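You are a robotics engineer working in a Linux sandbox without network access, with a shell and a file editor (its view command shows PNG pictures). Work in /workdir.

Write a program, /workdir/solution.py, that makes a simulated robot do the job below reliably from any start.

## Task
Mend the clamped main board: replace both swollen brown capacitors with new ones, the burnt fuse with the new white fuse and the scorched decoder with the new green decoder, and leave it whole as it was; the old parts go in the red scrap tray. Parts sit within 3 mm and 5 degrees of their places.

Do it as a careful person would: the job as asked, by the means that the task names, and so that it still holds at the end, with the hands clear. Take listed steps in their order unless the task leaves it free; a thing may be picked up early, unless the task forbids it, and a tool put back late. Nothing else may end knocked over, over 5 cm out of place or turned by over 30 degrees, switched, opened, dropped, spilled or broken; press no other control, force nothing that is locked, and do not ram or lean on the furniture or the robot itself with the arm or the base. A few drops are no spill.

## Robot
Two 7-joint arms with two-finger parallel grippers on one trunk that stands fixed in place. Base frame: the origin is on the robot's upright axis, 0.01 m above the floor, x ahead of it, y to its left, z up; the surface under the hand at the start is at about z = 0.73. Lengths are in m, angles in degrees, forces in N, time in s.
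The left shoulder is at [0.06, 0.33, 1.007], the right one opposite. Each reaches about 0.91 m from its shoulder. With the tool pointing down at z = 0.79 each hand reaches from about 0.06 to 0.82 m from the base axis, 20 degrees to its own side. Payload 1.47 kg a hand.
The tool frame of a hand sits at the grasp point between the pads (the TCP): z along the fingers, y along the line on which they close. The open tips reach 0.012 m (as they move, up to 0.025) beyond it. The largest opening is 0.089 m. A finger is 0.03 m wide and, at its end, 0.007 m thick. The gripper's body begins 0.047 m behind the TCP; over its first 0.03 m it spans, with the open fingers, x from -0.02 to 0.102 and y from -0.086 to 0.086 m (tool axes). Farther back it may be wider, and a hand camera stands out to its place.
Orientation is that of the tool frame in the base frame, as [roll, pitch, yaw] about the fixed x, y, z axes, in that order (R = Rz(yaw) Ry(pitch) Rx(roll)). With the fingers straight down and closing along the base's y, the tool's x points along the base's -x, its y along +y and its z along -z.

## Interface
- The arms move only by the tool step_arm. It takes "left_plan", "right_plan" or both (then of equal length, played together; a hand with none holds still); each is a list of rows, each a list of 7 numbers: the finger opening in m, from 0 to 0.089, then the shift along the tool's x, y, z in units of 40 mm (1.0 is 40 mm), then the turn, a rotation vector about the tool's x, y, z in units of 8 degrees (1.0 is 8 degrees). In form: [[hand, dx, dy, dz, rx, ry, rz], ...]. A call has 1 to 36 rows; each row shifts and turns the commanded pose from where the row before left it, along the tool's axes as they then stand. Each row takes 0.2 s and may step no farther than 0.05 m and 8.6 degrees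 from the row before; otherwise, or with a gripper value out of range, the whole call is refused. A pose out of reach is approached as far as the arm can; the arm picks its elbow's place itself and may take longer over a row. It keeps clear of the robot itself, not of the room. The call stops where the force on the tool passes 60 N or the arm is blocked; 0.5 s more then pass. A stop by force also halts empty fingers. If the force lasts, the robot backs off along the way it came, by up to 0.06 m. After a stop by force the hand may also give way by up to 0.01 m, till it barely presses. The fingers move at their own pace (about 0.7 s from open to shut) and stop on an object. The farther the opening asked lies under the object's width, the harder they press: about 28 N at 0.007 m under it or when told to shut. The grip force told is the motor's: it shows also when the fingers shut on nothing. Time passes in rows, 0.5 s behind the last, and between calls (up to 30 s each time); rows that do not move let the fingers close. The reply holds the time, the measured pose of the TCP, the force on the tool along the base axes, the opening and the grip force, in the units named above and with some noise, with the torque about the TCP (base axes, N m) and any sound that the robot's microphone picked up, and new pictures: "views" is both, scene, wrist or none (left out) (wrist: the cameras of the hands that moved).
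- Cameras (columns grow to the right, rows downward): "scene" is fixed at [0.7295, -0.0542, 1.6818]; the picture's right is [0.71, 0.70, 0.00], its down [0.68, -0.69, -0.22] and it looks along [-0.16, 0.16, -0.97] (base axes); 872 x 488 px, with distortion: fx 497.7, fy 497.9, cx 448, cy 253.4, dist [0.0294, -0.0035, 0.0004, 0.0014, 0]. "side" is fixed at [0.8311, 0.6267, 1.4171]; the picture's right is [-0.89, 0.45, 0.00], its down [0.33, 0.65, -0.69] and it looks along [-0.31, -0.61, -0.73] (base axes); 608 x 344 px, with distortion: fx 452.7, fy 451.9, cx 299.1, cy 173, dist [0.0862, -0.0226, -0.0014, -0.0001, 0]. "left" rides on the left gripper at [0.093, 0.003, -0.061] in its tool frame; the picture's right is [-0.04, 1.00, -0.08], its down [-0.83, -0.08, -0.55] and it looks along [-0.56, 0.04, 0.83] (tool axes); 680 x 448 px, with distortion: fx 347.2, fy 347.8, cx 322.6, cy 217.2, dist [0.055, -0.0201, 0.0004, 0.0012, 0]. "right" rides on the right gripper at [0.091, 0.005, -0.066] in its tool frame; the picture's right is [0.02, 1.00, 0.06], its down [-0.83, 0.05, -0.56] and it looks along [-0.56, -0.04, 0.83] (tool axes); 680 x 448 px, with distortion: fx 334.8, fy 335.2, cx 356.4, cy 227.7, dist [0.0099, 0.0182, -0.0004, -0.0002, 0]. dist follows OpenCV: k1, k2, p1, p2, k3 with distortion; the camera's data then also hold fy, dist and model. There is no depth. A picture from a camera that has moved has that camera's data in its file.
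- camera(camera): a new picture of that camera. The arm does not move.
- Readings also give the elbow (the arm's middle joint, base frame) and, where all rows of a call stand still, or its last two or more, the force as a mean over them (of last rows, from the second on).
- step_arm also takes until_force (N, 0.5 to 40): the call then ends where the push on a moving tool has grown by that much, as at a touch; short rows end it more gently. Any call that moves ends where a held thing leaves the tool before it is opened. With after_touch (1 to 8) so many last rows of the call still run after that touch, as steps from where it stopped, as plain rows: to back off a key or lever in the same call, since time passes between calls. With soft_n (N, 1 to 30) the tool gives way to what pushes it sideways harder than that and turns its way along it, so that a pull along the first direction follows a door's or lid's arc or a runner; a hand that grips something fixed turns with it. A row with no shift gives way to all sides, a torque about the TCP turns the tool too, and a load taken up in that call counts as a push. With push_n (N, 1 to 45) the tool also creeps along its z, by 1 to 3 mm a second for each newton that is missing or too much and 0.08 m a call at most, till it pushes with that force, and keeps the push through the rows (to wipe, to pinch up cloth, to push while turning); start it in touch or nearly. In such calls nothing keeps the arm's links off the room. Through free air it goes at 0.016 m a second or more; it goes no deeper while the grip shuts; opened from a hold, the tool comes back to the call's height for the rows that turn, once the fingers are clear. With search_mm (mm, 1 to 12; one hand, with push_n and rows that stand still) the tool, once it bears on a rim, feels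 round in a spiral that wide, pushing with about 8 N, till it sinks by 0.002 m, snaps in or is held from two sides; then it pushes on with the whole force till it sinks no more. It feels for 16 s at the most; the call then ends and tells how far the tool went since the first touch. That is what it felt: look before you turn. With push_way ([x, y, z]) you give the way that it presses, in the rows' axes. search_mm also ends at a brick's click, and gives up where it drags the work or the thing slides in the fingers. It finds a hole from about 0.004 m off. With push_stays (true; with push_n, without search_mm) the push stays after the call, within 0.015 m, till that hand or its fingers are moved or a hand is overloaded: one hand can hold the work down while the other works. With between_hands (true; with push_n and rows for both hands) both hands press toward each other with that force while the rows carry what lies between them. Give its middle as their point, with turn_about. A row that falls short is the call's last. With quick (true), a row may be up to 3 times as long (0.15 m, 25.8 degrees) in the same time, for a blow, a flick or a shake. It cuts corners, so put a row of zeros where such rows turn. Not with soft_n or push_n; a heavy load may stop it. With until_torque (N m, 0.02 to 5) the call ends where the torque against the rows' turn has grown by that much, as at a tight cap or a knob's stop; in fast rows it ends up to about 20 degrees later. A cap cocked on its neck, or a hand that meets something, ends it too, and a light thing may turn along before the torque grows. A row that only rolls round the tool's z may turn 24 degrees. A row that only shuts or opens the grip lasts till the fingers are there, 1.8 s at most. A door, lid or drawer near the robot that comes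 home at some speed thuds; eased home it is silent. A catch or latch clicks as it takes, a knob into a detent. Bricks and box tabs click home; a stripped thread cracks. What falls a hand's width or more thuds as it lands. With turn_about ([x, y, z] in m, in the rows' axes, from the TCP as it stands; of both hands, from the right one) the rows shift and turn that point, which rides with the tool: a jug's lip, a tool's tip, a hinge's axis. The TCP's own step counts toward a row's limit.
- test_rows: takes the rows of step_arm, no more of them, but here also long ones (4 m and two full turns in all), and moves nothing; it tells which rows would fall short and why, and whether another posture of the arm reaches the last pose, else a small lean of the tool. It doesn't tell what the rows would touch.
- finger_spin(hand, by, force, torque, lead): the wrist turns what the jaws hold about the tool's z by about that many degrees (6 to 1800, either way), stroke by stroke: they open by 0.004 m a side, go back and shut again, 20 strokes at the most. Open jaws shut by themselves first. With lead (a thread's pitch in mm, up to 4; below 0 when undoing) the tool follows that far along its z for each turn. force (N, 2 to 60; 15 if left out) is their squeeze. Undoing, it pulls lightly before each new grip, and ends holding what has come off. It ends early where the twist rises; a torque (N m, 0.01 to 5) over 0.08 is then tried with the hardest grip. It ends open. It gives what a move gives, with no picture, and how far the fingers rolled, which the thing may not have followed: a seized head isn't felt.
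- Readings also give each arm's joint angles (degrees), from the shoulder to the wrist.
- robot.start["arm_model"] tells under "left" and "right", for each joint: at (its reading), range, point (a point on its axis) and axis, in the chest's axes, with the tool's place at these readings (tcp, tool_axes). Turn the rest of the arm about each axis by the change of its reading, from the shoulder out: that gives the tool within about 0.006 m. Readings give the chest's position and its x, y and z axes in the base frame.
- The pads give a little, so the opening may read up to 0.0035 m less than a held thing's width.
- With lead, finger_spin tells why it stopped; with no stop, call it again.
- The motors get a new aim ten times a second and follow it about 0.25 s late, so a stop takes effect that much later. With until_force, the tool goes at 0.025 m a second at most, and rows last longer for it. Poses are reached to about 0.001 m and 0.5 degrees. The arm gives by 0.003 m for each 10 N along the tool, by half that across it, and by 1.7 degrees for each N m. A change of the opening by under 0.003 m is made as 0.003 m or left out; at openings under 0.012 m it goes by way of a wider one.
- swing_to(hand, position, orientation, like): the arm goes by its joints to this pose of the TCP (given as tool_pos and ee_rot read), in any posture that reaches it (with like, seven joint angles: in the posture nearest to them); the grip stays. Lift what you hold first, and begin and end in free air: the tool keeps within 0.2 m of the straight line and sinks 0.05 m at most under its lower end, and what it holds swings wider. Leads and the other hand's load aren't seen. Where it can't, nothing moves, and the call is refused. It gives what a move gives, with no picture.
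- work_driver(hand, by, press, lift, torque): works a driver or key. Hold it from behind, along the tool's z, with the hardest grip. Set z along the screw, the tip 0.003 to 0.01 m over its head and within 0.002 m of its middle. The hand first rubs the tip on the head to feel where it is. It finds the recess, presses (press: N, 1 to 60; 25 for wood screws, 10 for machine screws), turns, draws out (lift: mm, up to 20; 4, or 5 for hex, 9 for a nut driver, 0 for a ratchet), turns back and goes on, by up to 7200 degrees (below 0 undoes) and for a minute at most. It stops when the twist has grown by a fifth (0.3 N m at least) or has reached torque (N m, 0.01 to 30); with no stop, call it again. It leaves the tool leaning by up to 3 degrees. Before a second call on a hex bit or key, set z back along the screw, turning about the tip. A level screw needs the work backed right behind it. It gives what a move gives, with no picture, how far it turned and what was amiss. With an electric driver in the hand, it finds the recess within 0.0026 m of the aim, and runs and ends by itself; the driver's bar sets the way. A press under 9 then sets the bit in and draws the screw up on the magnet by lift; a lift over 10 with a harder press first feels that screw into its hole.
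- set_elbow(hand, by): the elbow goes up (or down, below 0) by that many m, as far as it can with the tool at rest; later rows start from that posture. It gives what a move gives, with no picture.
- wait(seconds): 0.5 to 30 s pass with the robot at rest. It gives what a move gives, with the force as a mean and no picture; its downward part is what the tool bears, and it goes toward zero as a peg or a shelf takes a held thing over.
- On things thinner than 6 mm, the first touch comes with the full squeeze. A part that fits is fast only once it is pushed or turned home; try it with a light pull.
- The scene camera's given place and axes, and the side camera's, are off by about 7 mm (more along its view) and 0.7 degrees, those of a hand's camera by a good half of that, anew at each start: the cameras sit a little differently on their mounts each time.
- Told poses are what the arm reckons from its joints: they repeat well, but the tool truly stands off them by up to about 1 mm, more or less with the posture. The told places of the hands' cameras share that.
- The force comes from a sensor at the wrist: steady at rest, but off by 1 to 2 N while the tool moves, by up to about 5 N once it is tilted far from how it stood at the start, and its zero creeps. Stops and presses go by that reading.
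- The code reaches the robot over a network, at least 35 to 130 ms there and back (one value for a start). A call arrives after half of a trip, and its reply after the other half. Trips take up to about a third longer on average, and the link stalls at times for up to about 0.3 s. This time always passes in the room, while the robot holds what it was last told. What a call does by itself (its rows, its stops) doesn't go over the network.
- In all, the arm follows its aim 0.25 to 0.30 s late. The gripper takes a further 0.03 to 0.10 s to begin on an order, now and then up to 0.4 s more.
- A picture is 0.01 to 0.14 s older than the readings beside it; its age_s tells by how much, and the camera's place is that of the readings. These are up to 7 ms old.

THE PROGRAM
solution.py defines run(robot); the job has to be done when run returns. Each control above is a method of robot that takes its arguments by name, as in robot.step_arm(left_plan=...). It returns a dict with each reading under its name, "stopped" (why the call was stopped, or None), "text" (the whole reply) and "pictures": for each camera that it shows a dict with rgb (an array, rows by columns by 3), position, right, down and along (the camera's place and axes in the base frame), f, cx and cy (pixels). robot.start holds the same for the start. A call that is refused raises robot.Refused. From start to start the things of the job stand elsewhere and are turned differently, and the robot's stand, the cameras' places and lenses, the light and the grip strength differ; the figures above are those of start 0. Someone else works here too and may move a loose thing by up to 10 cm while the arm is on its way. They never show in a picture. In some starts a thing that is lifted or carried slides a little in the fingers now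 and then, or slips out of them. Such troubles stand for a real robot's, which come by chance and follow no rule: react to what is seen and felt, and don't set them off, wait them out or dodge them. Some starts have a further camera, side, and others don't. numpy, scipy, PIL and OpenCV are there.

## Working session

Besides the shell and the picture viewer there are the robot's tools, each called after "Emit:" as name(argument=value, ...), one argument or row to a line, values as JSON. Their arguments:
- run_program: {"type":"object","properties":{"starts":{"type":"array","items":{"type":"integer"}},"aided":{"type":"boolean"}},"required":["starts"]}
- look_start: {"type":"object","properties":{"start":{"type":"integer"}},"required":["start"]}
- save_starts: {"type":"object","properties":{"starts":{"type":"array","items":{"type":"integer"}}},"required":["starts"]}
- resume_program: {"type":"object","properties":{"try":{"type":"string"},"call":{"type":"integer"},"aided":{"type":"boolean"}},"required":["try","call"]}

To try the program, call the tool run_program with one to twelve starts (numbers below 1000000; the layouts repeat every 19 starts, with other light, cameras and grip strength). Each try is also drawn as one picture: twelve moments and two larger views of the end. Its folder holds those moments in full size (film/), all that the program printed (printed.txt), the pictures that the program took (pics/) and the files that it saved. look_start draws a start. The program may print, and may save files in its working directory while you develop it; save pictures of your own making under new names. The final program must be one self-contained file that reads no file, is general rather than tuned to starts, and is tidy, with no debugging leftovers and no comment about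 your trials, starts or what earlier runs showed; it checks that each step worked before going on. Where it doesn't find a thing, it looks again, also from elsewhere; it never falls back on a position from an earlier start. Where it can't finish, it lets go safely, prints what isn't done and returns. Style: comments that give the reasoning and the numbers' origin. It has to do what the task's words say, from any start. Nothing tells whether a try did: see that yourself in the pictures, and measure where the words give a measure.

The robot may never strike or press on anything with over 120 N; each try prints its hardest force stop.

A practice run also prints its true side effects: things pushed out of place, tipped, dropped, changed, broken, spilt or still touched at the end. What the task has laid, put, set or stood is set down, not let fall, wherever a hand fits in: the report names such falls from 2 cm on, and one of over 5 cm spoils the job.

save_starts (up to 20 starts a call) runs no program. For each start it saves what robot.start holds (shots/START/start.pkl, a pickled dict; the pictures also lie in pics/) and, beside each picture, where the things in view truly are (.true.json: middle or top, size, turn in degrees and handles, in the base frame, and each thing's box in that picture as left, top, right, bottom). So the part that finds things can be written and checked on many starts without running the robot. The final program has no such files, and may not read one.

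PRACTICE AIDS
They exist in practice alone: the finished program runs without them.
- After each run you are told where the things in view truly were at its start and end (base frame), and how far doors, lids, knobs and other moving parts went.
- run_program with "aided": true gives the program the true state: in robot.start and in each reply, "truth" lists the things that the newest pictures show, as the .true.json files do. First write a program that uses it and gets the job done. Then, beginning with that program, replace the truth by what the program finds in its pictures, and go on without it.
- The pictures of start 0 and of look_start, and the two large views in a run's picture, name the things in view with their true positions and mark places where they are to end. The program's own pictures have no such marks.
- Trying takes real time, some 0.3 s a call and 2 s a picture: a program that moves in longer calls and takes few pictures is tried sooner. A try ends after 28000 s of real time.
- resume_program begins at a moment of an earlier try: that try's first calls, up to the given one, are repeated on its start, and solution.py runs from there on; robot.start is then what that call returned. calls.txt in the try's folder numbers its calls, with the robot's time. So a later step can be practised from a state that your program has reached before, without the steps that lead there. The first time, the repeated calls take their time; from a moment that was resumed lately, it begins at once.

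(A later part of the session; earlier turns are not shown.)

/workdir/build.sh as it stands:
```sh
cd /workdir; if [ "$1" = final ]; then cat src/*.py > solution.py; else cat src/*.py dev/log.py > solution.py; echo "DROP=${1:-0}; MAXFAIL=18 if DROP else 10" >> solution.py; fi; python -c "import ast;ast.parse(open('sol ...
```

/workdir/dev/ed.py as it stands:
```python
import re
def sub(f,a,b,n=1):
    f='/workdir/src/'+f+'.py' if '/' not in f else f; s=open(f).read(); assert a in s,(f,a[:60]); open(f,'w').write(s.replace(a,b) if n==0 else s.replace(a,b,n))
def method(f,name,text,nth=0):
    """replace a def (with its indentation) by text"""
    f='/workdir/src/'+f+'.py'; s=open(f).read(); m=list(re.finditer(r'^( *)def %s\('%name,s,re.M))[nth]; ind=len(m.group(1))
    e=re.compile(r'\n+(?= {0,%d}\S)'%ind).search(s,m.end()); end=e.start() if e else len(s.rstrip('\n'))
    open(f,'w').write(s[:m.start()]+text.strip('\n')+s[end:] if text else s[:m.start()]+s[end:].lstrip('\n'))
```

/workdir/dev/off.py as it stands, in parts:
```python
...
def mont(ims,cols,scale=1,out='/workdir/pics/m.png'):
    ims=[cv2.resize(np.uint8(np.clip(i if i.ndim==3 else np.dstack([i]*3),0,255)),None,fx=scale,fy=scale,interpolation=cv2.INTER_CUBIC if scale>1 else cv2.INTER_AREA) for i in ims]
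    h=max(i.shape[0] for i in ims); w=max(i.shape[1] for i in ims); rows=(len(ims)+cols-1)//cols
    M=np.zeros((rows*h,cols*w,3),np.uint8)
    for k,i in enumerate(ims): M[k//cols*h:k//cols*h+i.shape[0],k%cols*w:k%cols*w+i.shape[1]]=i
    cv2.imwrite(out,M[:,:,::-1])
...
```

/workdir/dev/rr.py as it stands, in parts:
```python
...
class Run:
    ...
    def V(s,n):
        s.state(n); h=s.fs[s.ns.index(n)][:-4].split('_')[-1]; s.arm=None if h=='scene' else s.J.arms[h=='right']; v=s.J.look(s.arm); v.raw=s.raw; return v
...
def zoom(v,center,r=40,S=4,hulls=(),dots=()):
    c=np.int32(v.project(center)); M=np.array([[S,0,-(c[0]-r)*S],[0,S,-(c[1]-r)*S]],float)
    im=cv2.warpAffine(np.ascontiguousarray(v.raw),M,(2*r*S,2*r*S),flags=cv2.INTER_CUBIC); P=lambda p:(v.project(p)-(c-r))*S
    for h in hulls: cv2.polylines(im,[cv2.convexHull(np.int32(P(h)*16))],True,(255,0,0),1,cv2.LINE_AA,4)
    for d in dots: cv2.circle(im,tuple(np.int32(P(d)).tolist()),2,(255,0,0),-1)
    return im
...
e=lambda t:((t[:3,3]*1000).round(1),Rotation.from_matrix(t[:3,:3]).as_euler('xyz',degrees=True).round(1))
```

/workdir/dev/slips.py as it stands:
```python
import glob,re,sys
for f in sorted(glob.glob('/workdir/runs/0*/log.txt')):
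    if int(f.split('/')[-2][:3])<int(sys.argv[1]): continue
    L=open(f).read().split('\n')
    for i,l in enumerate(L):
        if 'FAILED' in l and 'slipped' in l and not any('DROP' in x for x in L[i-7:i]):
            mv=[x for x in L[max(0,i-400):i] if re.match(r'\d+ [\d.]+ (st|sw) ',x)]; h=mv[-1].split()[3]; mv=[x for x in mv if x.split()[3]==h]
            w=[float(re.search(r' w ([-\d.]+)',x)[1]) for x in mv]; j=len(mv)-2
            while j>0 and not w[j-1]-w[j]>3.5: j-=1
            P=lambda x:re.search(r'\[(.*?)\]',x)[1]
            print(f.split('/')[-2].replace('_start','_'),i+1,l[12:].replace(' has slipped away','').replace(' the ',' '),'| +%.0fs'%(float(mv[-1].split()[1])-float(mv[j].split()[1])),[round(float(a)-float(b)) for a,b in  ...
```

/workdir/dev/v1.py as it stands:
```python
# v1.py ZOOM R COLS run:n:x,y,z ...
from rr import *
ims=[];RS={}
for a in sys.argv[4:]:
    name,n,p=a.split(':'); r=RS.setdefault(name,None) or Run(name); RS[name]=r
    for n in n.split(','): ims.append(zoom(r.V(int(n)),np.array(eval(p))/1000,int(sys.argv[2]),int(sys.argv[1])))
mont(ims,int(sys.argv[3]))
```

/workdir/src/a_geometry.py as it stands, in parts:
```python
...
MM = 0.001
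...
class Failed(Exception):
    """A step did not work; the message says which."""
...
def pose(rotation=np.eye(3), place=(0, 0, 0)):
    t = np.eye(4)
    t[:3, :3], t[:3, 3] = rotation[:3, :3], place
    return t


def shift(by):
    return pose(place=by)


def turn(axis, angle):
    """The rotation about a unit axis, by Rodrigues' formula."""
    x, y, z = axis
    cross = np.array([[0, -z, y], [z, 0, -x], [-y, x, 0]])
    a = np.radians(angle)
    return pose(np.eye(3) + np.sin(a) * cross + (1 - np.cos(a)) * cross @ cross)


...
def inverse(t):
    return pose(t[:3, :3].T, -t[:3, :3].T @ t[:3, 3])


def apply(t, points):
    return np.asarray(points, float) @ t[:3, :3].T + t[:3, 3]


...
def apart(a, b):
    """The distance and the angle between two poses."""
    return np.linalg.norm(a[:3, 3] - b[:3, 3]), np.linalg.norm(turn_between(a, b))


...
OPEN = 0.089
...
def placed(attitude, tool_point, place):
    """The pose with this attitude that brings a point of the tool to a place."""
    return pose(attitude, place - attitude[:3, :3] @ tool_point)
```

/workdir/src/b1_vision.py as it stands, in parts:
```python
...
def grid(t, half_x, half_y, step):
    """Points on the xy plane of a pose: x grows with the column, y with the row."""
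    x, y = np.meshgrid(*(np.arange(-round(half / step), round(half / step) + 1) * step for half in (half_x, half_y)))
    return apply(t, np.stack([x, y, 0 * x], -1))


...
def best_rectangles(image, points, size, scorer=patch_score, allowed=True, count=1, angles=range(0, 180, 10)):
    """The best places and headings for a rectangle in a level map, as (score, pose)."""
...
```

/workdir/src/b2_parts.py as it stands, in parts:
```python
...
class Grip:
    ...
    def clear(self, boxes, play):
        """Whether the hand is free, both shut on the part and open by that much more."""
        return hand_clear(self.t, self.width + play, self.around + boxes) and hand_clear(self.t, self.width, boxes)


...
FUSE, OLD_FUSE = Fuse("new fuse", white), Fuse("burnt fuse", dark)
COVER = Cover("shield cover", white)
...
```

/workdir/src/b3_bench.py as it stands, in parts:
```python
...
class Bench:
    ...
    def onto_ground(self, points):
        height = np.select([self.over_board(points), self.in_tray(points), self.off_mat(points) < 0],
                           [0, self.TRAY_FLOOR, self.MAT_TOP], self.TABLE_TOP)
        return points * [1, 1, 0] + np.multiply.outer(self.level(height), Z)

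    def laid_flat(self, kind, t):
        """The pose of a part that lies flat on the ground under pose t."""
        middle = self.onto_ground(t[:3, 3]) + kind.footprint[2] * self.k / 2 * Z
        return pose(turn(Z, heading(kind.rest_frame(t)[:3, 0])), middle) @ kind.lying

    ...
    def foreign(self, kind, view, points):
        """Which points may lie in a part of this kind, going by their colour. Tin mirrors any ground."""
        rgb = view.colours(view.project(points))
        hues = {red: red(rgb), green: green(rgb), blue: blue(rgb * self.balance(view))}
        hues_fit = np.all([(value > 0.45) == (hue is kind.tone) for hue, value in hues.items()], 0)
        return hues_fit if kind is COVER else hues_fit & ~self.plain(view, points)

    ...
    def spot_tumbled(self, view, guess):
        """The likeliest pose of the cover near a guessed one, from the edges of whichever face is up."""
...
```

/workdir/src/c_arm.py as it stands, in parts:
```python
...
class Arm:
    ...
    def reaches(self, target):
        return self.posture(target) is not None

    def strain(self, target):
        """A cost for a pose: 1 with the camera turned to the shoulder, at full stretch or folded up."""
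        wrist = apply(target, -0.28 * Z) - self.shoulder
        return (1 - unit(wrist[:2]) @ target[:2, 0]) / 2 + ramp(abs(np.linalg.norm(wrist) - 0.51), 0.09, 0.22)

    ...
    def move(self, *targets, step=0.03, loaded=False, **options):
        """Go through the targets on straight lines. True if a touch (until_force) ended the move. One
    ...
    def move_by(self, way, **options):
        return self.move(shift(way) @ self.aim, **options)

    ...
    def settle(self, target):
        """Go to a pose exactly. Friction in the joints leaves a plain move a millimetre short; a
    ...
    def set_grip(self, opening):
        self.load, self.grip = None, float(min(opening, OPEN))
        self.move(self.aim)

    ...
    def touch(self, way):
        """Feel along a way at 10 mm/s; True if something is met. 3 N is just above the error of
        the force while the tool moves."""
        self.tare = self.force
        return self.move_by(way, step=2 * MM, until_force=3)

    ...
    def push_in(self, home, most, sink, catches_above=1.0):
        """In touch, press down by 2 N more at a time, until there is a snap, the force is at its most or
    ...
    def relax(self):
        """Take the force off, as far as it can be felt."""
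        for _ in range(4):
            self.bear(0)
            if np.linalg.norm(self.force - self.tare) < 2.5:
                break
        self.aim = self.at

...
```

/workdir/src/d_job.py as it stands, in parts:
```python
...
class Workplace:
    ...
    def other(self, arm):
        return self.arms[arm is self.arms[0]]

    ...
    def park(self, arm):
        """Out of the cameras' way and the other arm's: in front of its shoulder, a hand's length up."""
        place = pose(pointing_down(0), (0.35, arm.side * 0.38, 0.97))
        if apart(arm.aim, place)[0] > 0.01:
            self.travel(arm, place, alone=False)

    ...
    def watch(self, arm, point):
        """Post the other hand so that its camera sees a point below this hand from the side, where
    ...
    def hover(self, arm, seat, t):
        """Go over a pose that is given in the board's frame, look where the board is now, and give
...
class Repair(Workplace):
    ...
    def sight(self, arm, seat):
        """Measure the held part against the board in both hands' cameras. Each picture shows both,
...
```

View /workdir/pics/m.png

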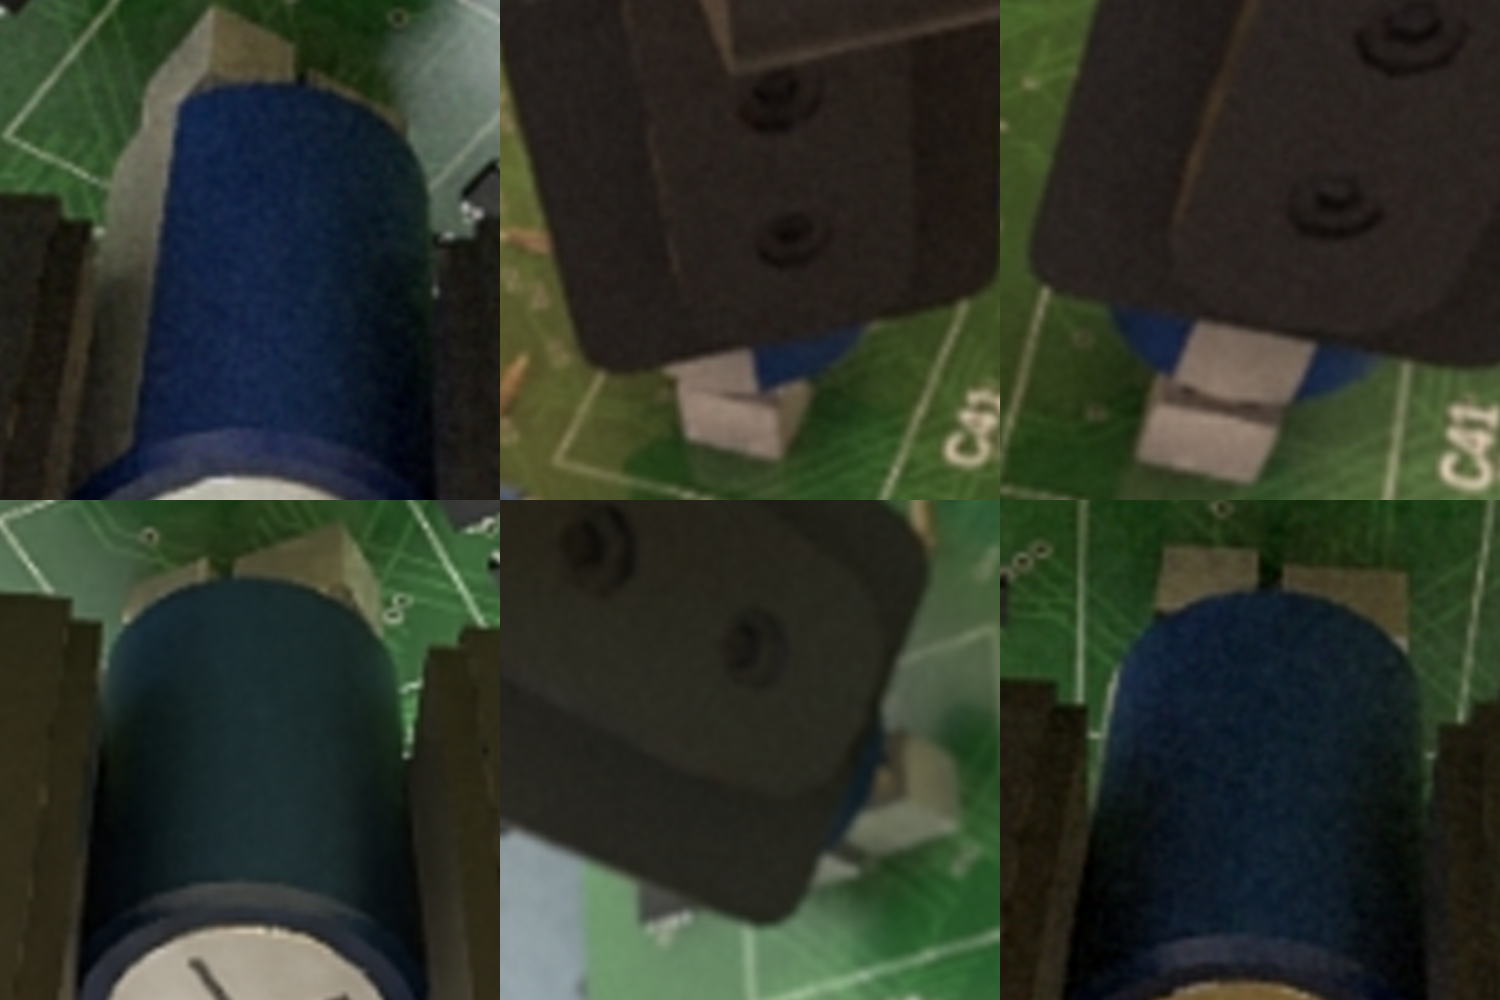

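```bash
cd /workdir && ./ls2 020_start13 440 470; echo; ./ls2 020_start15 378 405; echo;  ./ls2 029_start112 700 745
```

```text
312 L 7 until_=3 [570.6 32.7 825] F [-0.5 -0.5 0.5] w 21.1 TOUCH 
313 L 1 [570.4 32.7 825] F [1.2 -0.4 1.3] w 21.1 
314 L 13 [570.4 32.5 824] F [1 -0.7 1.7] w 21.1 
315 L 1 [570.2 32.7 824] F [1.4 -1.6 3.5] w 21.1 
316 L 1 [570 32.9 822.8] F [0.5 -0.5 7.7] w 21.1 
317 L 1 [569.8 33 822.8] F [-0.5 -0.4 12.5] w 21.1 
318 L 1 [569.1 33.5 822.3] F [0.7 -0.4 15.3] w 21.1 
319 L 1 [567.7 34.2 819.8] F [-0.4 0.5 18] w 21.1 
320 L 1 [565.9 35.1 816.6] F [1.5 -1.4 19.1] w 21.1 
321 L 1 [567 34.7 816.6] F [-4.9 1.5 7.6] w 21.1 
322 L 1 [566.8 34.7 816.8] F [-2.2 0 2.1] w 21.1 
451:323 camera left
452:324 camera right
sight held T([1.2 -0.2 20.4] [-174 5 56]) off T([-1.8 -3.1 4] [6 -4 3])
325 L 1 [567.7 34.6 816.8] F [-0.4 -0.4 0.1] w 34.8 
326 L 3 [567.1 34.2 847.1] F [-0.4 0 0.1] w 34.8 
>> press_home (left seat:capacitor)
327 L 1 [567.6 34.3 847.5] F [-0.2 -0.3 0.3] w 0 
328 L 12 [570.9 32.6 842.1] F [-0.3 -0.5 0.4] w 0 
settle [0.3 -0.1 0.3] [-0.2 0.1 0]
329 L 8 until_=3 [571.4 32.6 826.8] F [-0.3 -0.2 0.5] w 0 
FAILED in press_home the capacitor has slipped away
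>> let_go ()
330 L 4 [571.3 32.6 846.7] F [-0.1 -0.3 0.2] w 0 

280 L 1 [615.8 91.8 835] F [2.7 0.3 1.2] w 21.6 
281 L 13 [615.8 91.6 834.9] F [2.3 1.2 2.6] w 21.6 
282 L 1 [616.1 91.8 834] F [1.2 -0.1 4.5] w 21.6 
283 L 1 [616 91.9 833.6] F [1.3 -0.5 7.1] w 21.6 
284 L 1 [615.7 91.9 833.5] F [2.1 -0.6 12.1] w 21.6 
285 L 1 [615.7 91.9 833.5] F [0.9 0 15.1] w 21.6 
286 L 1 [615.1 91.9 833.8] F [0.6 -0.3 19.9] w 21.6 
287 L 1 [614.9 91.9 833.8] F [0.2 0.7 25.2] w 21.6 
288 L 1 [616.4 91.8 833.6] F [-2.9 1.2 8.8] w 21.6 
289 L 1 [616.6 91.7 833.7] F [-2.6 0.7 2.3] w 21.6 
388:290 camera left
389:291 camera right
sight held T([-0.8 0 26.2] [-180 -1 60]) off T([0.2 0.2 4.7] [-1 0 0])
292 L 1 [618.3 92.1 834.4] F [-0.2 0.3 0.2] w 35.6 
293 L 3 [618.6 92.1 865] F [0.1 0.1 0.5] w 35.6 
>> press_home (left seat:capacitor)
294 L 1 [618.7 92.1 865.3] F [0 0.3 0.1] w 0 
295 L 12 [617.6 92 854.1] F [-0.1 0.2 0.2] w 0 
296 L 12 [615.6 91 853.3] F [-0.1 0.3 0.1] w 0 
297 L 12 [615.7 91.4 853.3] F [-0.2 0.3 0.1] w 0 
settle [0.2 -0.1 0.3] [0.2 0.1 0]
298 L 8 until_=3 [615.9 91.4 837.9] F [0 0.3 0.1] w 0 
FAILED in press_home the capacitor has slipped away
>> let_go ()

467 R 1 [650.7 -100.8 823] F [-2.4 -2 4.2] w 21.5 
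468 R 1 [650.7 -100.9 823.1] F [-0.6 -0.3 1.1] w 21.5 
702:469 camera right
703:470 camera left
sight held T([0.1 -0.2 21.6] [-170 8 59]) off T([-0.7 -1.1 2.9] [-1 0 0])
471 R 4 [650.6 -100.7 835.7] F [-0.2 -0.7 0.7] w 21.5 
710:472 camera right
711:473 camera left
sight held T([0.3 -0.2 21.2] [-170 8 58]) off T([-0.4 -1 16.1] [-1 0 1])
474 R 12 [650.8 -100.2 830.1] F [-0.1 -0.8 0.2] w 21.5 
475 R 12 [651.1 -100.9 830.4] F [-0.2 -0.3 0.6] w 21.5 
476 R 12 [650.4 -101.2 830.4] F [-0.2 -0.5 0.3] w 21.5 
settle [-0.4 0.1 0.2] [0.2 -0.2 -0.1]
477 R 7 until_=3 [650.4 -101 826.2] F [-0.1 -0.5 1.2] w 21.5 TOUCH 
478 R 1 [650.4 -101.2 826.2] F [-0.8 1 2.8] w 21.5 
479 R 1 [650.5 -101.2 825.7] F [-1.8 0.9 5.5] w 21.5 
480 R 13 [650.4 -101.2 826] F [-2.6 0.8 6.1] w 21.5 
481 R 1 [650.3 -101.1 825.9] F [-1.7 0.4 7] w 21.5 
482 R 1 [650.3 -101.1 825.7] F [-2.1 0.1 8.3] w 21.5 
483 R 1 [649.9 -101.2 825.1] F [-1.9 -0.1 10.5] w 21.5 
484 R 1 [650 -101.2 824.8] F [-2.5 -0.2 11.9] w 21.5 
485 R 1 [650 -101.3 824.8] F [-3.4 0.2 13.7] w 21.5 
486 R 13 [650 -101.3 824.7] F [-2.8 0.4 13.5] w 21.5 
487 R 1 [649.9 -101.3 824.6] F [-2.4 -0.5 15.6] w 21.5 
488 R 1 [650.2 -101.4 824.4] F [-3 -1 17.2] w 21.5 
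489 R 1 [650.1 -101.5 824.2] F [-2.9 0.2 19.1] w 21.5 
490 R 1 [650 -101.3 824.2] F [-1.6 -0.1 20.1] w 21.5 
491 R 1 [650 -101.3 824] F [-2.8 -0.8 22.9] w 21.5 
492 R 13 [650.1 -101.4 823.9] F [-3 -0.8 23.1] w 21.5 
493 R 1 [650.1 -101.3 823.9] F [-3.8 -1.2 24.7] w 21.5 
494 R 1 [649.8 -101.4 823.7] F [-3.5 -0.5 26.8] w 21.5 
495 R 1 [650.9 -100.7 823.9] F [-4.8 -1.9 9.6] w 21.5 
496 R 1 [650.9 -100.8 824.6] F [-3.5 -1.6 4.7] w 21.5 
497 R 1 [650.6 -101.1 825.5] F [-0.4 -1.1 2.6] w 21.5 
742:498 camera right
743:499 camera left
```

```bash
cd /workdir/dev && cat > e41.py <<'EOF'
from ed import *
method('d_job','set_in','''
    def set_in(self, arm, seat):
        """Bring the held part down into its seat and press, until it snaps home or starts to slide in
        the fingers. The mouths guide it from 1.2 mm off. If it has not entered, or a side load has made
        the seat push it out again, it is lifted, measured anew and tried again."""
        bench, kind = self.bench, seat.new
        places = [shift(seat.place * bench.k) @ turn(Z, yaw) for yaw in ((0, 180) if kind is FUSE else (0,))]
        foot, entry = kind.solid[:, 2].min() * bench.k * Z, kind.entry * bench.k * MM

        def hand(place):
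            return bench.board @ place @ inverse(arm.held)

        def offset():
            """The part's height over its home, its foot's distance to the side, and its lean."""
            off = inverse(bench.board @ place) @ arm.at @ arm.held
            return off[2, 3], np.linalg.norm(apply(off, foot)[:2]), apart(off, pose())[1]

        place = min(places, key=lambda place: arm.strain(hand(place)) - 9 * arm.reaches(hand(place)))
        self.park(self.other(arm))
        self.hover(arm, seat, place @ inverse(arm.held))
        arm.settle(shift(0.015 * Z) @ hand(place))
        self.other(arm).set_grip(OPEN)
        self.watch(arm, apply(arm.at @ arm.held, foot))
        for _ in range(4):
            self.sight(arm, seat)
            arm.settle(shift(0.01 * Z) @ hand(place))
            self.heard.clear()
            if arm.touch(-0.013 * Z):
                arm.push_in(hand(place)[:3, 3], arm.PLAIN_FORCE - 2, MM, entry)
                if "snap" in self.heard:
                    return
                self.sight(arm, seat)
                height, aside, lean = offset()
                if height < entry and aside < 1.3 * MM and lean < 8:
                    if kind.prongs and lean > 2:     # it snaps home only upright, so it is turned about its foot
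                        arm.move(placed(hand(place), apply(arm.held, foot), apply(arm.at @ arm.held, foot)), loaded=True)
                        arm.relax()
                    if offset()[0] < height + 1.2 * MM:
                        return
            arm.move_by(0.013 * Z, step=0.004)
        raise Failed("the %s did not go in" % kind.name)
''')
EOF
python e41.py; cd ..; sed -n '/^class Print/,/^class Patches/p' src/b1_vision.py; grep -n "cover" runs/029_start111/log.txt | grep -v "fit " | cut -c1-220 | head -40
```

```text
class Print:
    """What is printed on a flat surface, as the first pictures showed it, to find it again by."""

    STEP = 0.4 * MM

    def __init__(self, sightings, half_x, half_y, behind=()):
        self.points = grid(pose(), half_x, half_y, self.STEP)
        images, seen = zip(*(self.map(view, apply(t, self.points), behind) for view, t in sightings))
        self.image = np.float32(np.sum(images, 0) / np.maximum(np.sum(seen, 0), 1))

    @staticmethod
    def map(view, points, behind):
        rgb, seen = view.ground(points, behind)
        return detail(rgb, seen), seen

    def search(self, view, t, distance, angles, behind=()):
        """The pose, within a distance of t and turned by one of the angles, at which it matches best."""
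        radius = np.linalg.norm(self.points[0, 0])
        points = grid(t, distance + radius, distance + radius, self.STEP)
        image = self.map(view, points, behind)[0]

        def match(image, angle, *_):
            turned = np.float32(grid(turn(Z, -angle), radius, radius, self.STEP) - self.points[0, 0]) / self.STEP
            return cv2.filter2D(image, -1, cv2.remap(self.image, turned[..., 0], turned[..., 1], cv2.INTER_LINEAR),
                                borderType=cv2.BORDER_CONSTANT)

        return t @ best_rectangles(image, grid(pose(), *[distance + radius] * 2, self.STEP), (1, 1), match,
                                   angles=angles)[0][1]


class Patches:
910:# >> uncover (seat:cover)
1201:# >> fit_new (seat:cover)
1205:# examine_cover -> T([400.4 -170.4 764.8] [-0.0 0.0 -35.0]) 0.6s
1207:# >> pick_up (shield cover T([400.4 -170.4 764.8] [-0.0 0.0 -35.0]) right Grip(T([400.4 -170.4 784.8] [-180.0 0.0 55.0]) 59.9 c0.0) 0.014)
1219:# >> set_in (right seat:cover)
1222:# DROP shield cover T([493.3 -152.1 894.3] [-180.0 -0.0 26.0])
1226:# FAILED in set_in the shield cover has slipped away
1229:# >> fit_new (seat:cover)
1300:# examine_cover -> T([342.5 -206.5 764.8] [180.0 0.0 122.0]) 9.7s
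1305:# >> pick_up (shield cover T([342.5 -206.5 764.8] [180.0 0.0 122.0]) left Grip(T([336.9 -197.4 782.4] [-180.0 10.0 -58.0]) 41.9 c-2.1) 0.014)
1349:# examine_cover -> T([380.1 28.0 764.8] [-180.0 0.0 61.0]) 7.5s
1354:# >> pick_up (shield cover T([380.1 28.0 764.8] [-180.0 0.0 61.0]) right Grip(T([377.1 22.6 783.8] [-180.0 20.0 61.0]) 41.9 c-2.5) 0.014)
1584:# FAILED in fit_new no shield cover was found
1587:# >> fit_new (seat:cover)
1658:# examine_cover -> T([394.4 -66.0 775.0] [176.0 89.0 117.0]) 6.5s
1663:# >> pick_up (shield cover T([394.4 -66.0 775.0] [176.0 89.0 117.0]) left Grip(T([389.0 -57.2 792.7] [-180.0 11.0 -58.0]) 41.9 c-7.4) 0.014)
1741:# examine_cover -> T([396.3 31.1 764.8] [180.0 0.0 84.0]) 5.1s
1747:# >> pick_up (shield cover T([396.3 31.1 764.8] [180.0 0.0 84.0]) right Grip(T([395.6 25.0 783.8] [180.0 20.0 84.0]) 41.9 c-2.5) 0.014)
1879:# examine_cover -> T([394.4 -62.7 774.4] [117.0 88.0 39.0]) 6.3s
1884:# >> pick_up (shield cover T([394.4 -62.7 774.4] [117.0 88.0 39.0]) left Grip(T([391.8 -52.5 792.0] [-179.0 11.0 -78.0]) 41.9 c-7.4) 0.014)
1962:# examine_cover -> T([398.0 49.9 764.8] [-180.0 -0.0 80.0]) 5.1s
1963:# FAILED in fit_new the shield cover cannot be gripped where it lies
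1967:# >> fit_new (seat:cover)
2035:# examine_cover -> T([397.9 50.1 764.8] [-180.0 -0.0 80.0]) 4.9s
2041:# >> pick_up (shield cover T([397.9 50.1 764.8] [-180.0 -0.0 80.0]) right Grip(T([396.8 44.0 783.8] [-180.0 20.0 80.0]) 41.9 c-2.5) 0.014)
2224:# examine_cover -> T([393.3 -61.6 774.9] [129.0 89.0 68.0]) 5.7s
2229:# >> pick_up (shield cover T([393.3 -61.6 774.9] [129.0 89.0 68.0]) left Grip(T([388.1 -52.5 792.5] [-179.0 11.0 -61.0]) 41.9 c-7.4) 0.014)
2307:# examine_cover -> T([392.7 16.4 764.8] [-180.0 0.0 77.0]) 6.0s
2313:# >> pick_up (shield cover T([392.7 16.4 764.8] [-180.0 0.0 77.0]) right Grip(T([391.4 10.4 783.8] [-180.0 20.0 77.0]) 41.9 c-2.5) 0.014)
2545:# FAILED in fit_new no shield cover was found
2548:# >> fit_new (seat:cover)
2718:# FAILED in fit_new no shield cover was found
```

```bash
cd /workdir && python dev/slips.py 15 | cut -c1-200; ./ev2 029_start111 1354 1470 | head -30; grep -n "cover" runs/029_start112/log.txt | grep -v "fit " | cut -c1-200 | head -20
```

```text
020_13 468 press_home new capacitor | +5s [4, -2, -21] st 
020_15 404 press_home new capacitor | +11s [-3, -1, -27] st 
020_15 849 set_aside shield cover | +18s [-208, -146, 124] sw thud
026_105 474 remove burnt fuse | +5s [0, 0, 11] st 
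026_106 664 remove burnt fuse | +4s [0, -1, 44] st 
027_105 1264 put_down shield cover | +18s [-203, -143, 102] sw thud
027_109 568 pick_up new capacitor | +2s [0, -1, 46] st 
028_105 996 set_in new fuse | +74s [3, 10, 3] st 
028_108 531 pick_up new capacitor | +1s [-1, 0, 38] st 
028_108 1480 pick_up shield cover | +2s [-1, -1, 45] st 
029_112 890 hand_over new capacitor | +4s [-25, 2, 97] sw thud
029_112 1011 press_home new capacitor | +11s [1, 0, -24] st 
029_112 1360 pick_up new fuse | +2s [0, 1, 44] st 
029_112 2118 put_down shield cover | +3s [0, 0, 103] st 
029_114 680 press_home new capacitor | +14s [0, 0, -21] st 
1354:>> pick_up (cover [380 28 764] [-180 0 61]) right Grip([377 22 783] [-180 20 61]) 41 c-2.5) 0.014)
@768r 1366:>> set_aside (right (. .) .)
1376:put_down -> [388 -54 780] [180 -75 121])
@785r 1380:fit examine_cover [0 -0 -0 -0 -0 -0] 0.18
@787r 1383:fit examine_cover [-0 -0 -0 0 0 -1] 0.38
@789r 1386:fit examine_cover [-2 -0 -0 0 -0 -0] 0.19
@792r @794r 1428:examine -> None
@796r 1433:spot_fallen -> ([402 -158 764] [0 0 90]) [413 -47 764] [0 0 0]) [444 -157 764] [0 0 100]))
@798r 1436:fit examine_cover [-0 -0 -0 -0 0 -0] 0.29
@800r 1439:fit examine_cover [0 0 0 0 -0 1] 0.14
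@802r 1442:fit examine_cover [-0 -0 -0 -0 0 -0] 0.10
@804r @806r 1540:# >> uncover (seat:cover)
1582:# DROP shield cover T([562.3 -191.9 882.0] [-179.0 19.0 -70.0])
1586:# FAILED in put_down the shield cover has slipped away
1589:# >> uncover (seat:cover)
1662:# examine_cover -> T([446.0 -203.1 761.7] [-180.0 -0.0 83.0]) 7.3s
1666:# >> pick_up (shield cover T([446.0 -203.1 761.7] [-180.0 -0.0 83.0]) right Grip(T([445.2 -209.2 780.7] [-180.0 20.0 83.0]) 41.5 c-2.5) 0.014)
1847:# FAILED in uncover no shield cover was found
1850:# >> uncover (seat:cover)
1972:# FAILED in uncover no shield cover was found
1975:# >> uncover (seat:cover)
2098:# examine_cover -> T([439.7 -65.7 769.8] [-177.0 89.0 -56.0]) 5.6s
2102:# >> pick_up (shield cover T([439.7 -65.7 769.8] [-177.0 89.0 -56.0]) right Grip(T([442.7 -70.8 789.0] [180.0 21.0 121.0]) 41.5 c-7.4) 0.014)
2118:# FAILED in put_down the shield cover has slipped away
2121:# >> uncover (seat:cover)
2143:# FAILED in uncover no shield cover was found
2660:    replace([bench.decoder], uncovered)
```

```bash
cd /workdir && ./ev2 029_start112 1666 1760 | head -12;  ./lg 029_start111 1387 1428 a | cut -c1-100 | awk 'NR<14 || NR%4==0'; cd dev; python v1.py 3 80 3 029_start111:785,792,794:392,-60,775 029_start112:1112,1119,1121:440,-65,770 2>&1 | tail -1
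```

```text
1666:>> pick_up (cover [446 -203 761] [-180 -0 83]) right Grip([445 -209 780] [-180 20 83]) 41 c-2.5) 0.014)
@1088r 1679:>> set_aside (right (. .) .)
1689:put_down -> [434 -50 777] [-180 -75 120])
@1106r 1693:fit examine_cover [0 -0 0 -0 -0 -0] 0.09
@1108r 1696:fit examine_cover [-0 -0 0 -0 -0 1] 0.50
@1110r 1699:fit examine_cover [0 0 0 0 0 -0] 0.14
@1113r @1115r 1741:examine -> None
@1117r 1746:spot_fallen -> ([464 -73 761] [0 0 40]) [439 -106 761] [0 0 20]))
@1119r 1749:fit examine_cover [0 -0 -0 -0 -0 -1] 0.21
@1121r 1752:fit examine_cover [-0 -0 0 -0 -0 0] 0.37
@1123r 1755:fit examine_cover [-0 0 -0 0 0 0] 0.10
@1125r @1127r 1387:790 1271.1 st R 1 [355.4 -71 880.2] F [-0.1 0.2 0.6] w 88.7 
1388:791 1272.2 st R 1 [355.4 -71 880.2] F [-0.4 0.5 0.9] w 88.7 
1389:792 camera right
1390:793 1276.8 sw R 0 [423.8 -43.2 873] F [-0.3 0.3 0.7] w 88.7 [54 -2 -24 152 -45 -4 38] 
1391:794 camera right
1392:# fit measure_loose [-1.4 -3.7 -2.4 -6.3 1.8 0.3] 0.09
1393:# fit measure_loose [-0.9 -2.5 0.7 1.5 0.9 -19.2] 0.05
1394:# fit measure_loose [-0.6 -4.4 1.5 -1.2 1.9 10.1] 0.10
1395:# fit measure_loose [-1.7 3.1 -1.3 -1.9 2.4 -9] 0.03
1396:# fit measure_loose [0.9 0.8 2.9 -2.7 -0.1 -0.3] 0.06
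1397:# fit measure_loose [4 -4.3 2.8 -2.8 0 -0.3] 0.09
1398:# fit measure_loose [2.9 1.5 8 -5.3 6 2.9] 0.03
1399:# fit measure_loose [0.1 -4.4 1.2 0.2 -1 0.4] 0.11
1402:# fit measure_loose [3.4 -1 0.2 3.2 6.9 3.6] 0.05
1406:# fit measure_loose [2.7 -0.4 -1.9 -4.2 -0.1 -7.4] 0.05
1410:# fit measure_loose [-1.4 -3.5 -2.3 -6.1 2 0.3] 0.07
1414:# fit measure_loose [-5 -2.8 0.4 -8.2 8.6 0] 0.17
1418:# fit measure_loose [2.6 -13.3 4.5 4.7 -9.4 3.4] 0.18
1422:# fit measure_loose [-1.2 -14.5 2.5 -2.6 2.2 -0.9] 0.09
1426:# fit measure_loose [-2.9 -16 4.6 0.9 -4.1 1.5] 0.04
KeyError: 1112
```

```bash
cd /workdir/dev; python v1.py 2 110 3 029_start111:787,792,794:392,-60,775 029_start112:1108,1113,1115:440,-65,770 2>&1 | tail -1; sed -n '/^def frame_score/,/^def best_rect/p;/^def best_rect/,/^$/p' ../src/b1_vision.py
```

```text
def frame_score(slopes, angle, length, width):
    """How clearly all four sides of a rectangle are edges; `slopes` are a map's along x and along y."""
    along, across = (np.linalg.norm(x * slopes[0] + y * slopes[1], axis=-1) for x, y in turn(Z, angle)[:2, :2].T)
    sides = [strip_mean(ramp(across - along, 0.02, 0.12), angle, length, 2, across=s * width / 2) for s in (-1, 1)]
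    sides += [strip_mean(ramp(along - across, 0.02, 0.12), angle, 2, width, along=s * length / 2) for s in (-1, 1)]
    return (np.mean(sides, 0) + np.min(sides, 0)) / 2


def best_rectangles(image, points, size, scorer=patch_score, allowed=True, count=1, angles=range(0, 180, 10)):
def best_rectangles(image, points, size, scorer=patch_score, allowed=True, count=1, angles=range(0, 180, 10)):
    """The best places and headings for a rectangle in a level map, as (score, pose)."""
    step = np.linalg.norm(points[0, 1, :2] - points[0, 0, :2])
    scores = np.array([scorer(image, angle, *np.divide(size, step)) for angle in angles])
    best, found = scores.max(0) * allowed, []
    for _ in range(count):
        row, column = np.unravel_index(best.argmax(), best.shape)
        found.append((best[row, column], pose(turn(Z, angles[scores[:, row, column].argmax()]), points[row, column])))
        best[np.linalg.norm(points - points[row, column], axis=-1) < 0.7 * size[0]] = -1
    return found
```

View /workdir/pics/m.png

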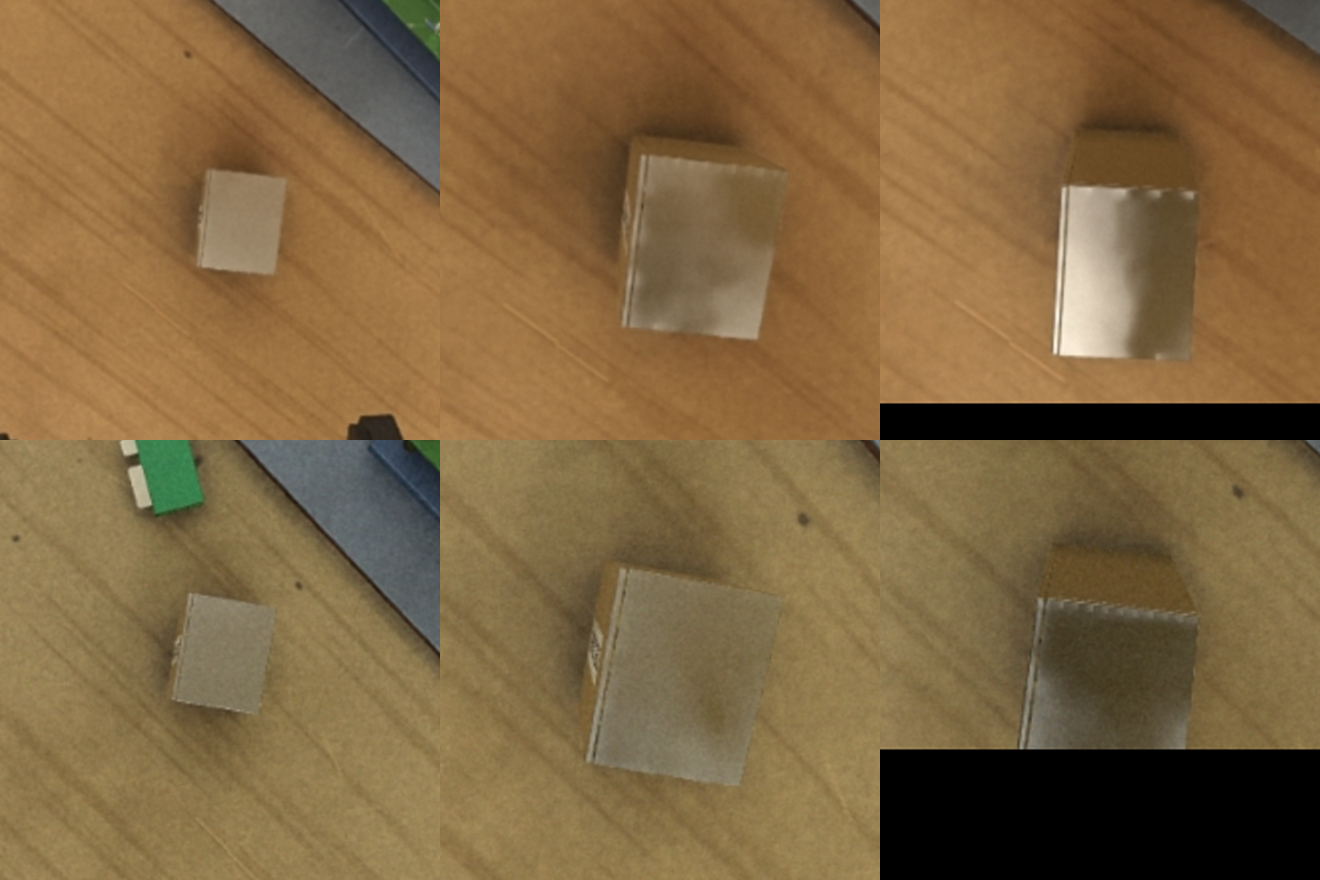

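```bash
cd /workdir && sh build.sh && cd dev && cat off.py | head -20; cat > t41.py <<'EOF'
from rr import *
ims=[]
for name,a,b,g in(('029_start111',792,794,(388,-54,780)),('029_start112',1113,1115,(434,-50,777))):
    r=Run(name); v2=r.V(b); v=r.V(a); B=r.B
    guess=B.laid_flat(COVER,shift(np.array(g)*MM))
    t=B.spot_tumbled(v,guess); print(e(t))
    ground=B.onto_ground(guess[:3,3])
    for tumbled in (pose(), turn(X, 90), turn(Z, 90) @ turn(Y, 90)):
        size = np.abs(apply(tumbled, COVER.size)) * B.k
        points = grid(shift(ground + size[2] * Z), 0.13, 0.13, 0.001)
        rgb, seen = v.ground(points)
        likely = cv2.blur(np.float32(B.foreign(COVER, v, points) & seen), (25, 25))
        score, tt = best_rectangles(np.gradient(np.log(rgb + 20), axis=(1, 0)), points, size[:2], frame_score, likely,angles=range(0, 180, 4))[0]
        print(score,e(tt),size)
    ims+=[zoom(x,np.array(g)*MM,110,2,[apply(t,COVER.body*B.k)]) for x in(v,v2)]+[cv2.resize(np.uint8(rgb*likely[...,None]),(440,440))]
mont(ims,3)
EOF
python t41.py
```

```text
import pickle,glob,sys,time
for f in sorted(glob.glob('/workdir/src/*.py')): exec(compile(open(f).read(),f,'exec'))
np.set_printoptions(precision=2,suppress=True,linewidth=190)
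def load(f):
    D=pickle.load(open(f,'rb'))
    for d in D:
        d['pic']['rgb']=cv2.imdecode(d['pic']['rgb'],1)
    return D
def view(d,**k): return View(d['pic'],[b for t,w in d['hands'].values() for b in hand_boxes(t,w)[:-2]],**k)
def mont(ims,cols,scale=1,out='/workdir/pics/m.png'):
    ims=[cv2.resize(np.uint8(np.clip(i if i.ndim==3 else np.dstack([i]*3),0,255)),None,fx=scale,fy=scale,interpolation=cv2.INTER_CUBIC if scale>1 else cv2.INTER_AREA) for i in ims]
    h=max(i.shape[0] for i in ims); w=max(i.shape[1] for i in ims); rows=(len(ims)+cols-1)//cols
    M=np.zeros((rows*h,cols*w,3),np.uint8)
    for k,i in enumerate(ims): M[k//cols*h:k//cols*h+i.shape[0],k%cols*w:k%cols*w+i.shape[1]]=i
    cv2.imwrite(out,M[:,:,::-1])
def things(D,name):
    out={}
    for d in D:
        for t in d['truth'] or []:
            if t['name']==name and 'centre' in t: out[tuple(t['centre'])]=t
(array([396. , -66. , 777.2]), array([-122.,   90.,    0.]))
0.27788702 (array([ 494. , -169. ,  782.4]), array([  0.,   0., 176.])) [0.06 0.04 0.04]
0.42987764 (array([ 517. , -167. ,  789.1]), array([ 0.,  0., 88.])) [0.06 0.04 0.04]
0.6045486 (array([396. , -66. , 807.1]), array([ 0.,  0., 32.])) [0.04 0.04 0.06]
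(array([441., -64., 774.]), array([-122.,   90.,    0.]))
0.21125007 (array([ 520. , -138. ,  779.1]), array([ 0.,  0., 88.])) [0.06 0.04 0.03]
0.23832433 (array([ 515. , -135. ,  785.8]), array([ 0.,  0., 88.])) [0.06 0.03 0.04]
0.38194454 (array([441. , -64. , 803.6]), array([ 0.,  0., 32.])) [0.04 0.03 0.06]<sys>:0: UserWarning: Gimbal lock detected. Setting third angle to zero since it is not possible to uniquely determine all angles.
```

View /workdir/pics/m.png

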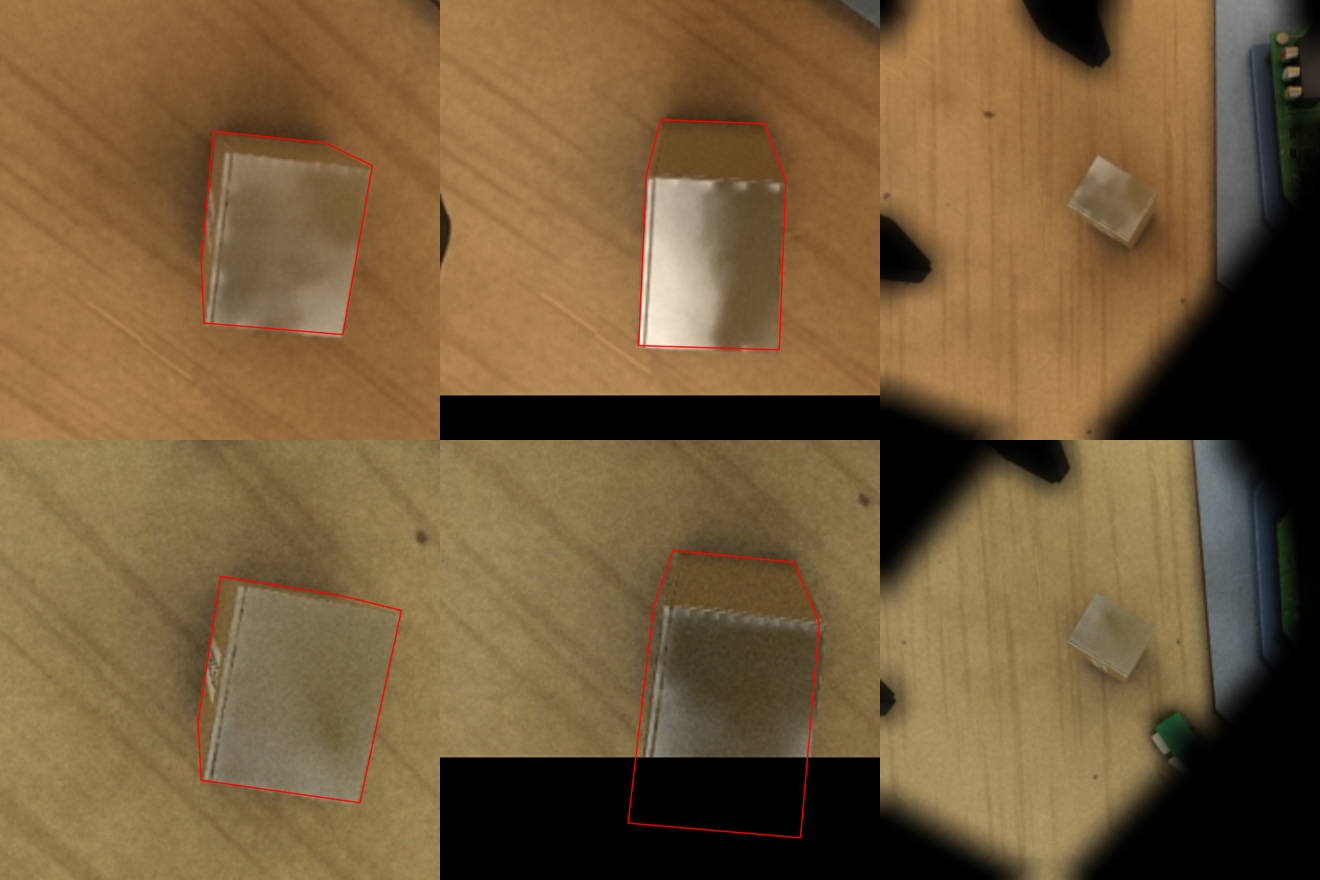

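```bash
cd /workdir && sed -n '/^class Outline/,/^class Finger/p;/^def fit/,$p' src/b1_vision.py | head -120
```

```text
class Outline:
    """The outline of a convex solid in one view; place(x) is its pose for the unknowns x. An edge is
    where the tone falls. To the share `any_step`, any change of colour counts instead: that is
    sharper than a hue, and also serves for metal, which may be brighter or darker than its ground."""

    def __init__(self, view, solid, tone, place, any_step=0.0, behind=()):
        self.view, self.solid, self.tone, self.place = view, solid, tone, place
        self.any_step, self.behind = any_step, behind

    def pixels(self, x, points):
        return self.view.project(apply(self.place(x), points))

    def edges(self, x):
        """Points in sight on the outline, and beside each a point a little farther round it."""
        corners = self.pixels(x, self.solid)
        ring = cv2.convexHull(np.float32(corners), returnPoints=False)[:, 0]
        ring = np.r_[ring, ring[0]]
        run = np.r_[0, np.cumsum(np.linalg.norm(np.diff(self.solid[ring], axis=0), axis=1))]
        at = (np.arange(90) + 0.5) / 90 * run[-1]
        points, ahead = (np.column_stack([np.interp(at + lead, run, c) for c in self.solid[ring].T])
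                         for lead in (0, 0.05 * MM))
        seen = self.view.sees(apply(self.place(x), points), self.behind)
        return points[seen], ahead[seen]

    def trace(self, x, reach):
        """Search up to `reach` pixels across the outline for the steepest outward fall of the tone.
        Gives the function from the unknowns to the misses in pixels, and a weight for each."""
        points, ahead = self.edges(x)
        if not len(points):
            return lambda x: np.zeros(0), np.zeros(0)
        pixels = self.pixels(x, points)
        along = unit(self.pixels(x, ahead) - pixels)
        out = along[:, ::-1] * [1, -1]
        steps = np.arange(-reach - 4, reach + 4.1, 0.25)
        lines = pixels[:, None] + steps[:, None] * out[:, None]
        rgb = sum(self.view.colours(lines + side * along[:, None]) for side in (-1, 0, 1)) / 3
        sigma = 4 * max(0.9, reach / 8)
        tone, colour = (ndimage.gaussian_filter1d(values, sigma, 1, order=1) * 2.5 * sigma   # a sharp step's height
                        for values in (self.tone(rgb), rgb / (np.linalg.norm(rgb.mean(1), axis=1) + 25)[:, None, None]))
        fall = self.any_step * np.linalg.norm(colour, axis=2) - (1 - self.any_step) * tone
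        best = (fall * ramp(abs(steps), reach + 1, reach) * (1 - 0.3 * (steps / reach) ** 2)).argmax(1)
        rows = np.arange(len(best))
        found, weights = lines[rows, best], ramp(fall[rows, best], 0.04, 0.15)
        return lambda x: ((self.pixels(x, points) - found) * out).sum(1), weights


def fit(outlines, spread, reaches=(12, 6, 3, 2)):
def fit(outlines, spread, reaches=(12, 6, 3, 2)):
    """The unknowns, each expected within its spread of 0, that lay the outlines on the pictures'
    """The unknowns, each expected within its spread of 0, that lay the outlines on the pictures'
    edges. Also gives the support: the share of the outlines that then has an edge within 2 pixels,
    edges. Also gives the support: the share of the outlines that then has an edge within 2 pixels,
    taken for the direction in which that is worst, so two matching long sides don't hide a slip."""
    taken for the direction in which that is worst, so two matching long sides don't hide a slip."""
    spread = np.array(spread, float)
    spread = np.array(spread, float)
    x = np.zeros(len(spread))
    x = np.zeros(len(spread))
    for reach in reaches:
    for reach in reaches:
        traces, weights = zip(*(outline.trace(x, reach) for outline in outlines))
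        traces, weights = zip(*(outline.trace(x, reach) for outline in outlines))
        weights = np.concatenate(weights)
        weights = np.concatenate(weights)
        miss, *nudged = (np.concatenate([trace(x + d) for trace in traces]) for d in (0, *np.diag(spread / 100)))
        miss, *nudged = (np.concatenate([trace(x + d) for trace in traces]) for d in (0, *np.diag(spread / 100)))
        slopes, step = (np.array(nudged) - miss) * 100, np.zeros(len(x))
        slopes, step = (np.array(nudged) - miss) * 100, np.zeros(len(x))
        for tolerance in np.geomspace(2 * reach, max(reach / 4, 1.2), 6):       # stray edges count less and less
        for tolerance in np.geomspace(2 * reach, max(reach / 4, 1.2), 6):       # stray edges count less and less
            trust = weights / (1 + ((miss + step @ slopes) / tolerance) ** 2) ** 2 / max(1.5, reach / 2) ** 2
            trust = weights / (1 + ((miss + step @ slopes) / tolerance) ** 2) ** 2 / max(1.5, reach / 2) ** 2
            step = -np.linalg.solve(slopes * trust @ slopes.T + np.eye(len(x)), slopes * trust @ miss + x / spread)
            step = -np.linalg.solve(slopes * trust @ slopes.T + np.eye(len(x)), slopes * trust @ miss + x / spread)
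        x = x + step * spread
        x = x + step * spread
    good = (weights > 0) & (abs(miss + step @ slopes) < 2)
    good = (weights > 0) & (abs(miss + step @ slopes) < 2)
    borne_out, in_all = (slopes * share @ slopes.T + 4 * np.eye(len(x)) for share in (good, 1))
    borne_out, in_all = (slopes * share @ slopes.T + 4 * np.eye(len(x)) for share in (good, 1))
    return x, min(np.linalg.eigvals(np.linalg.solve(in_all, borne_out)).real.min(), good.sum() / 30)
    return x, min(np.linalg.eigvals(np.linalg.solve(in_all, borne_out)).real.min(), good.sum() / 30)




class Finger(Outline):
class Finger(Outline):
    """The edges of a hand's own finger that stand against the background in its camera: the pad's
    tip, the pad's far edge, the back's near edge and the near corner. Figures are in mm."""

    def __init__(self, view, opening, side, place):
        super().__init__(view, None, dark, place)
        y, z = opening / 2 / MM + 0.2, tip(opening) / MM
        runs = (((-14.9, y, z - 32), (-14.9, y, z - 5), 12), ((-10, y, z - 0.45), (10, y, z - 0.45), 10),
                ((15.1, y + 3, z - 0.9), (15.1, y + 6, z - 0.9), 4), ((15.9, y + 6.8, z - 5), (15.9, y + 6.8, z - 14), 6))
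        mirror = np.array([1, side, 1]) * MM
        self.points = np.vstack([np.linspace(a, b, n) for a, b, n in runs]) * mirror
        self.ahead = self.points + 0.01 * side * np.vstack([[np.subtract(b, a)] * n for a, b, n in runs]) * mirror

    def edges(self, x):
        return self.points, self.ahead


# ---------------------------------------------------------------- printed surfaces

def detail(rgb, seen):
    """The fine detail of a map, with the same contrast in glare as in shade."""
    image = cv2.GaussianBlur(rgb.mean(-1), (0, 0), 0.8)
    seen = cv2.erode(np.float32(seen), np.ones((5, 5)))

    def around(values, sigma):
        return cv2.GaussianBlur(values * seen, (0, 0), sigma) / (cv2.GaussianBlur(seen, (0, 0), sigma) + 1e-3)

    fine = image - around(image, 3)
    return np.clip(fine / np.sqrt(around(fine ** 2, 8) + 4), -2.5, 2.5) * seen


class Print:
    """What is printed on a flat surface, as the first pictures showed it, to find it again by."""
```

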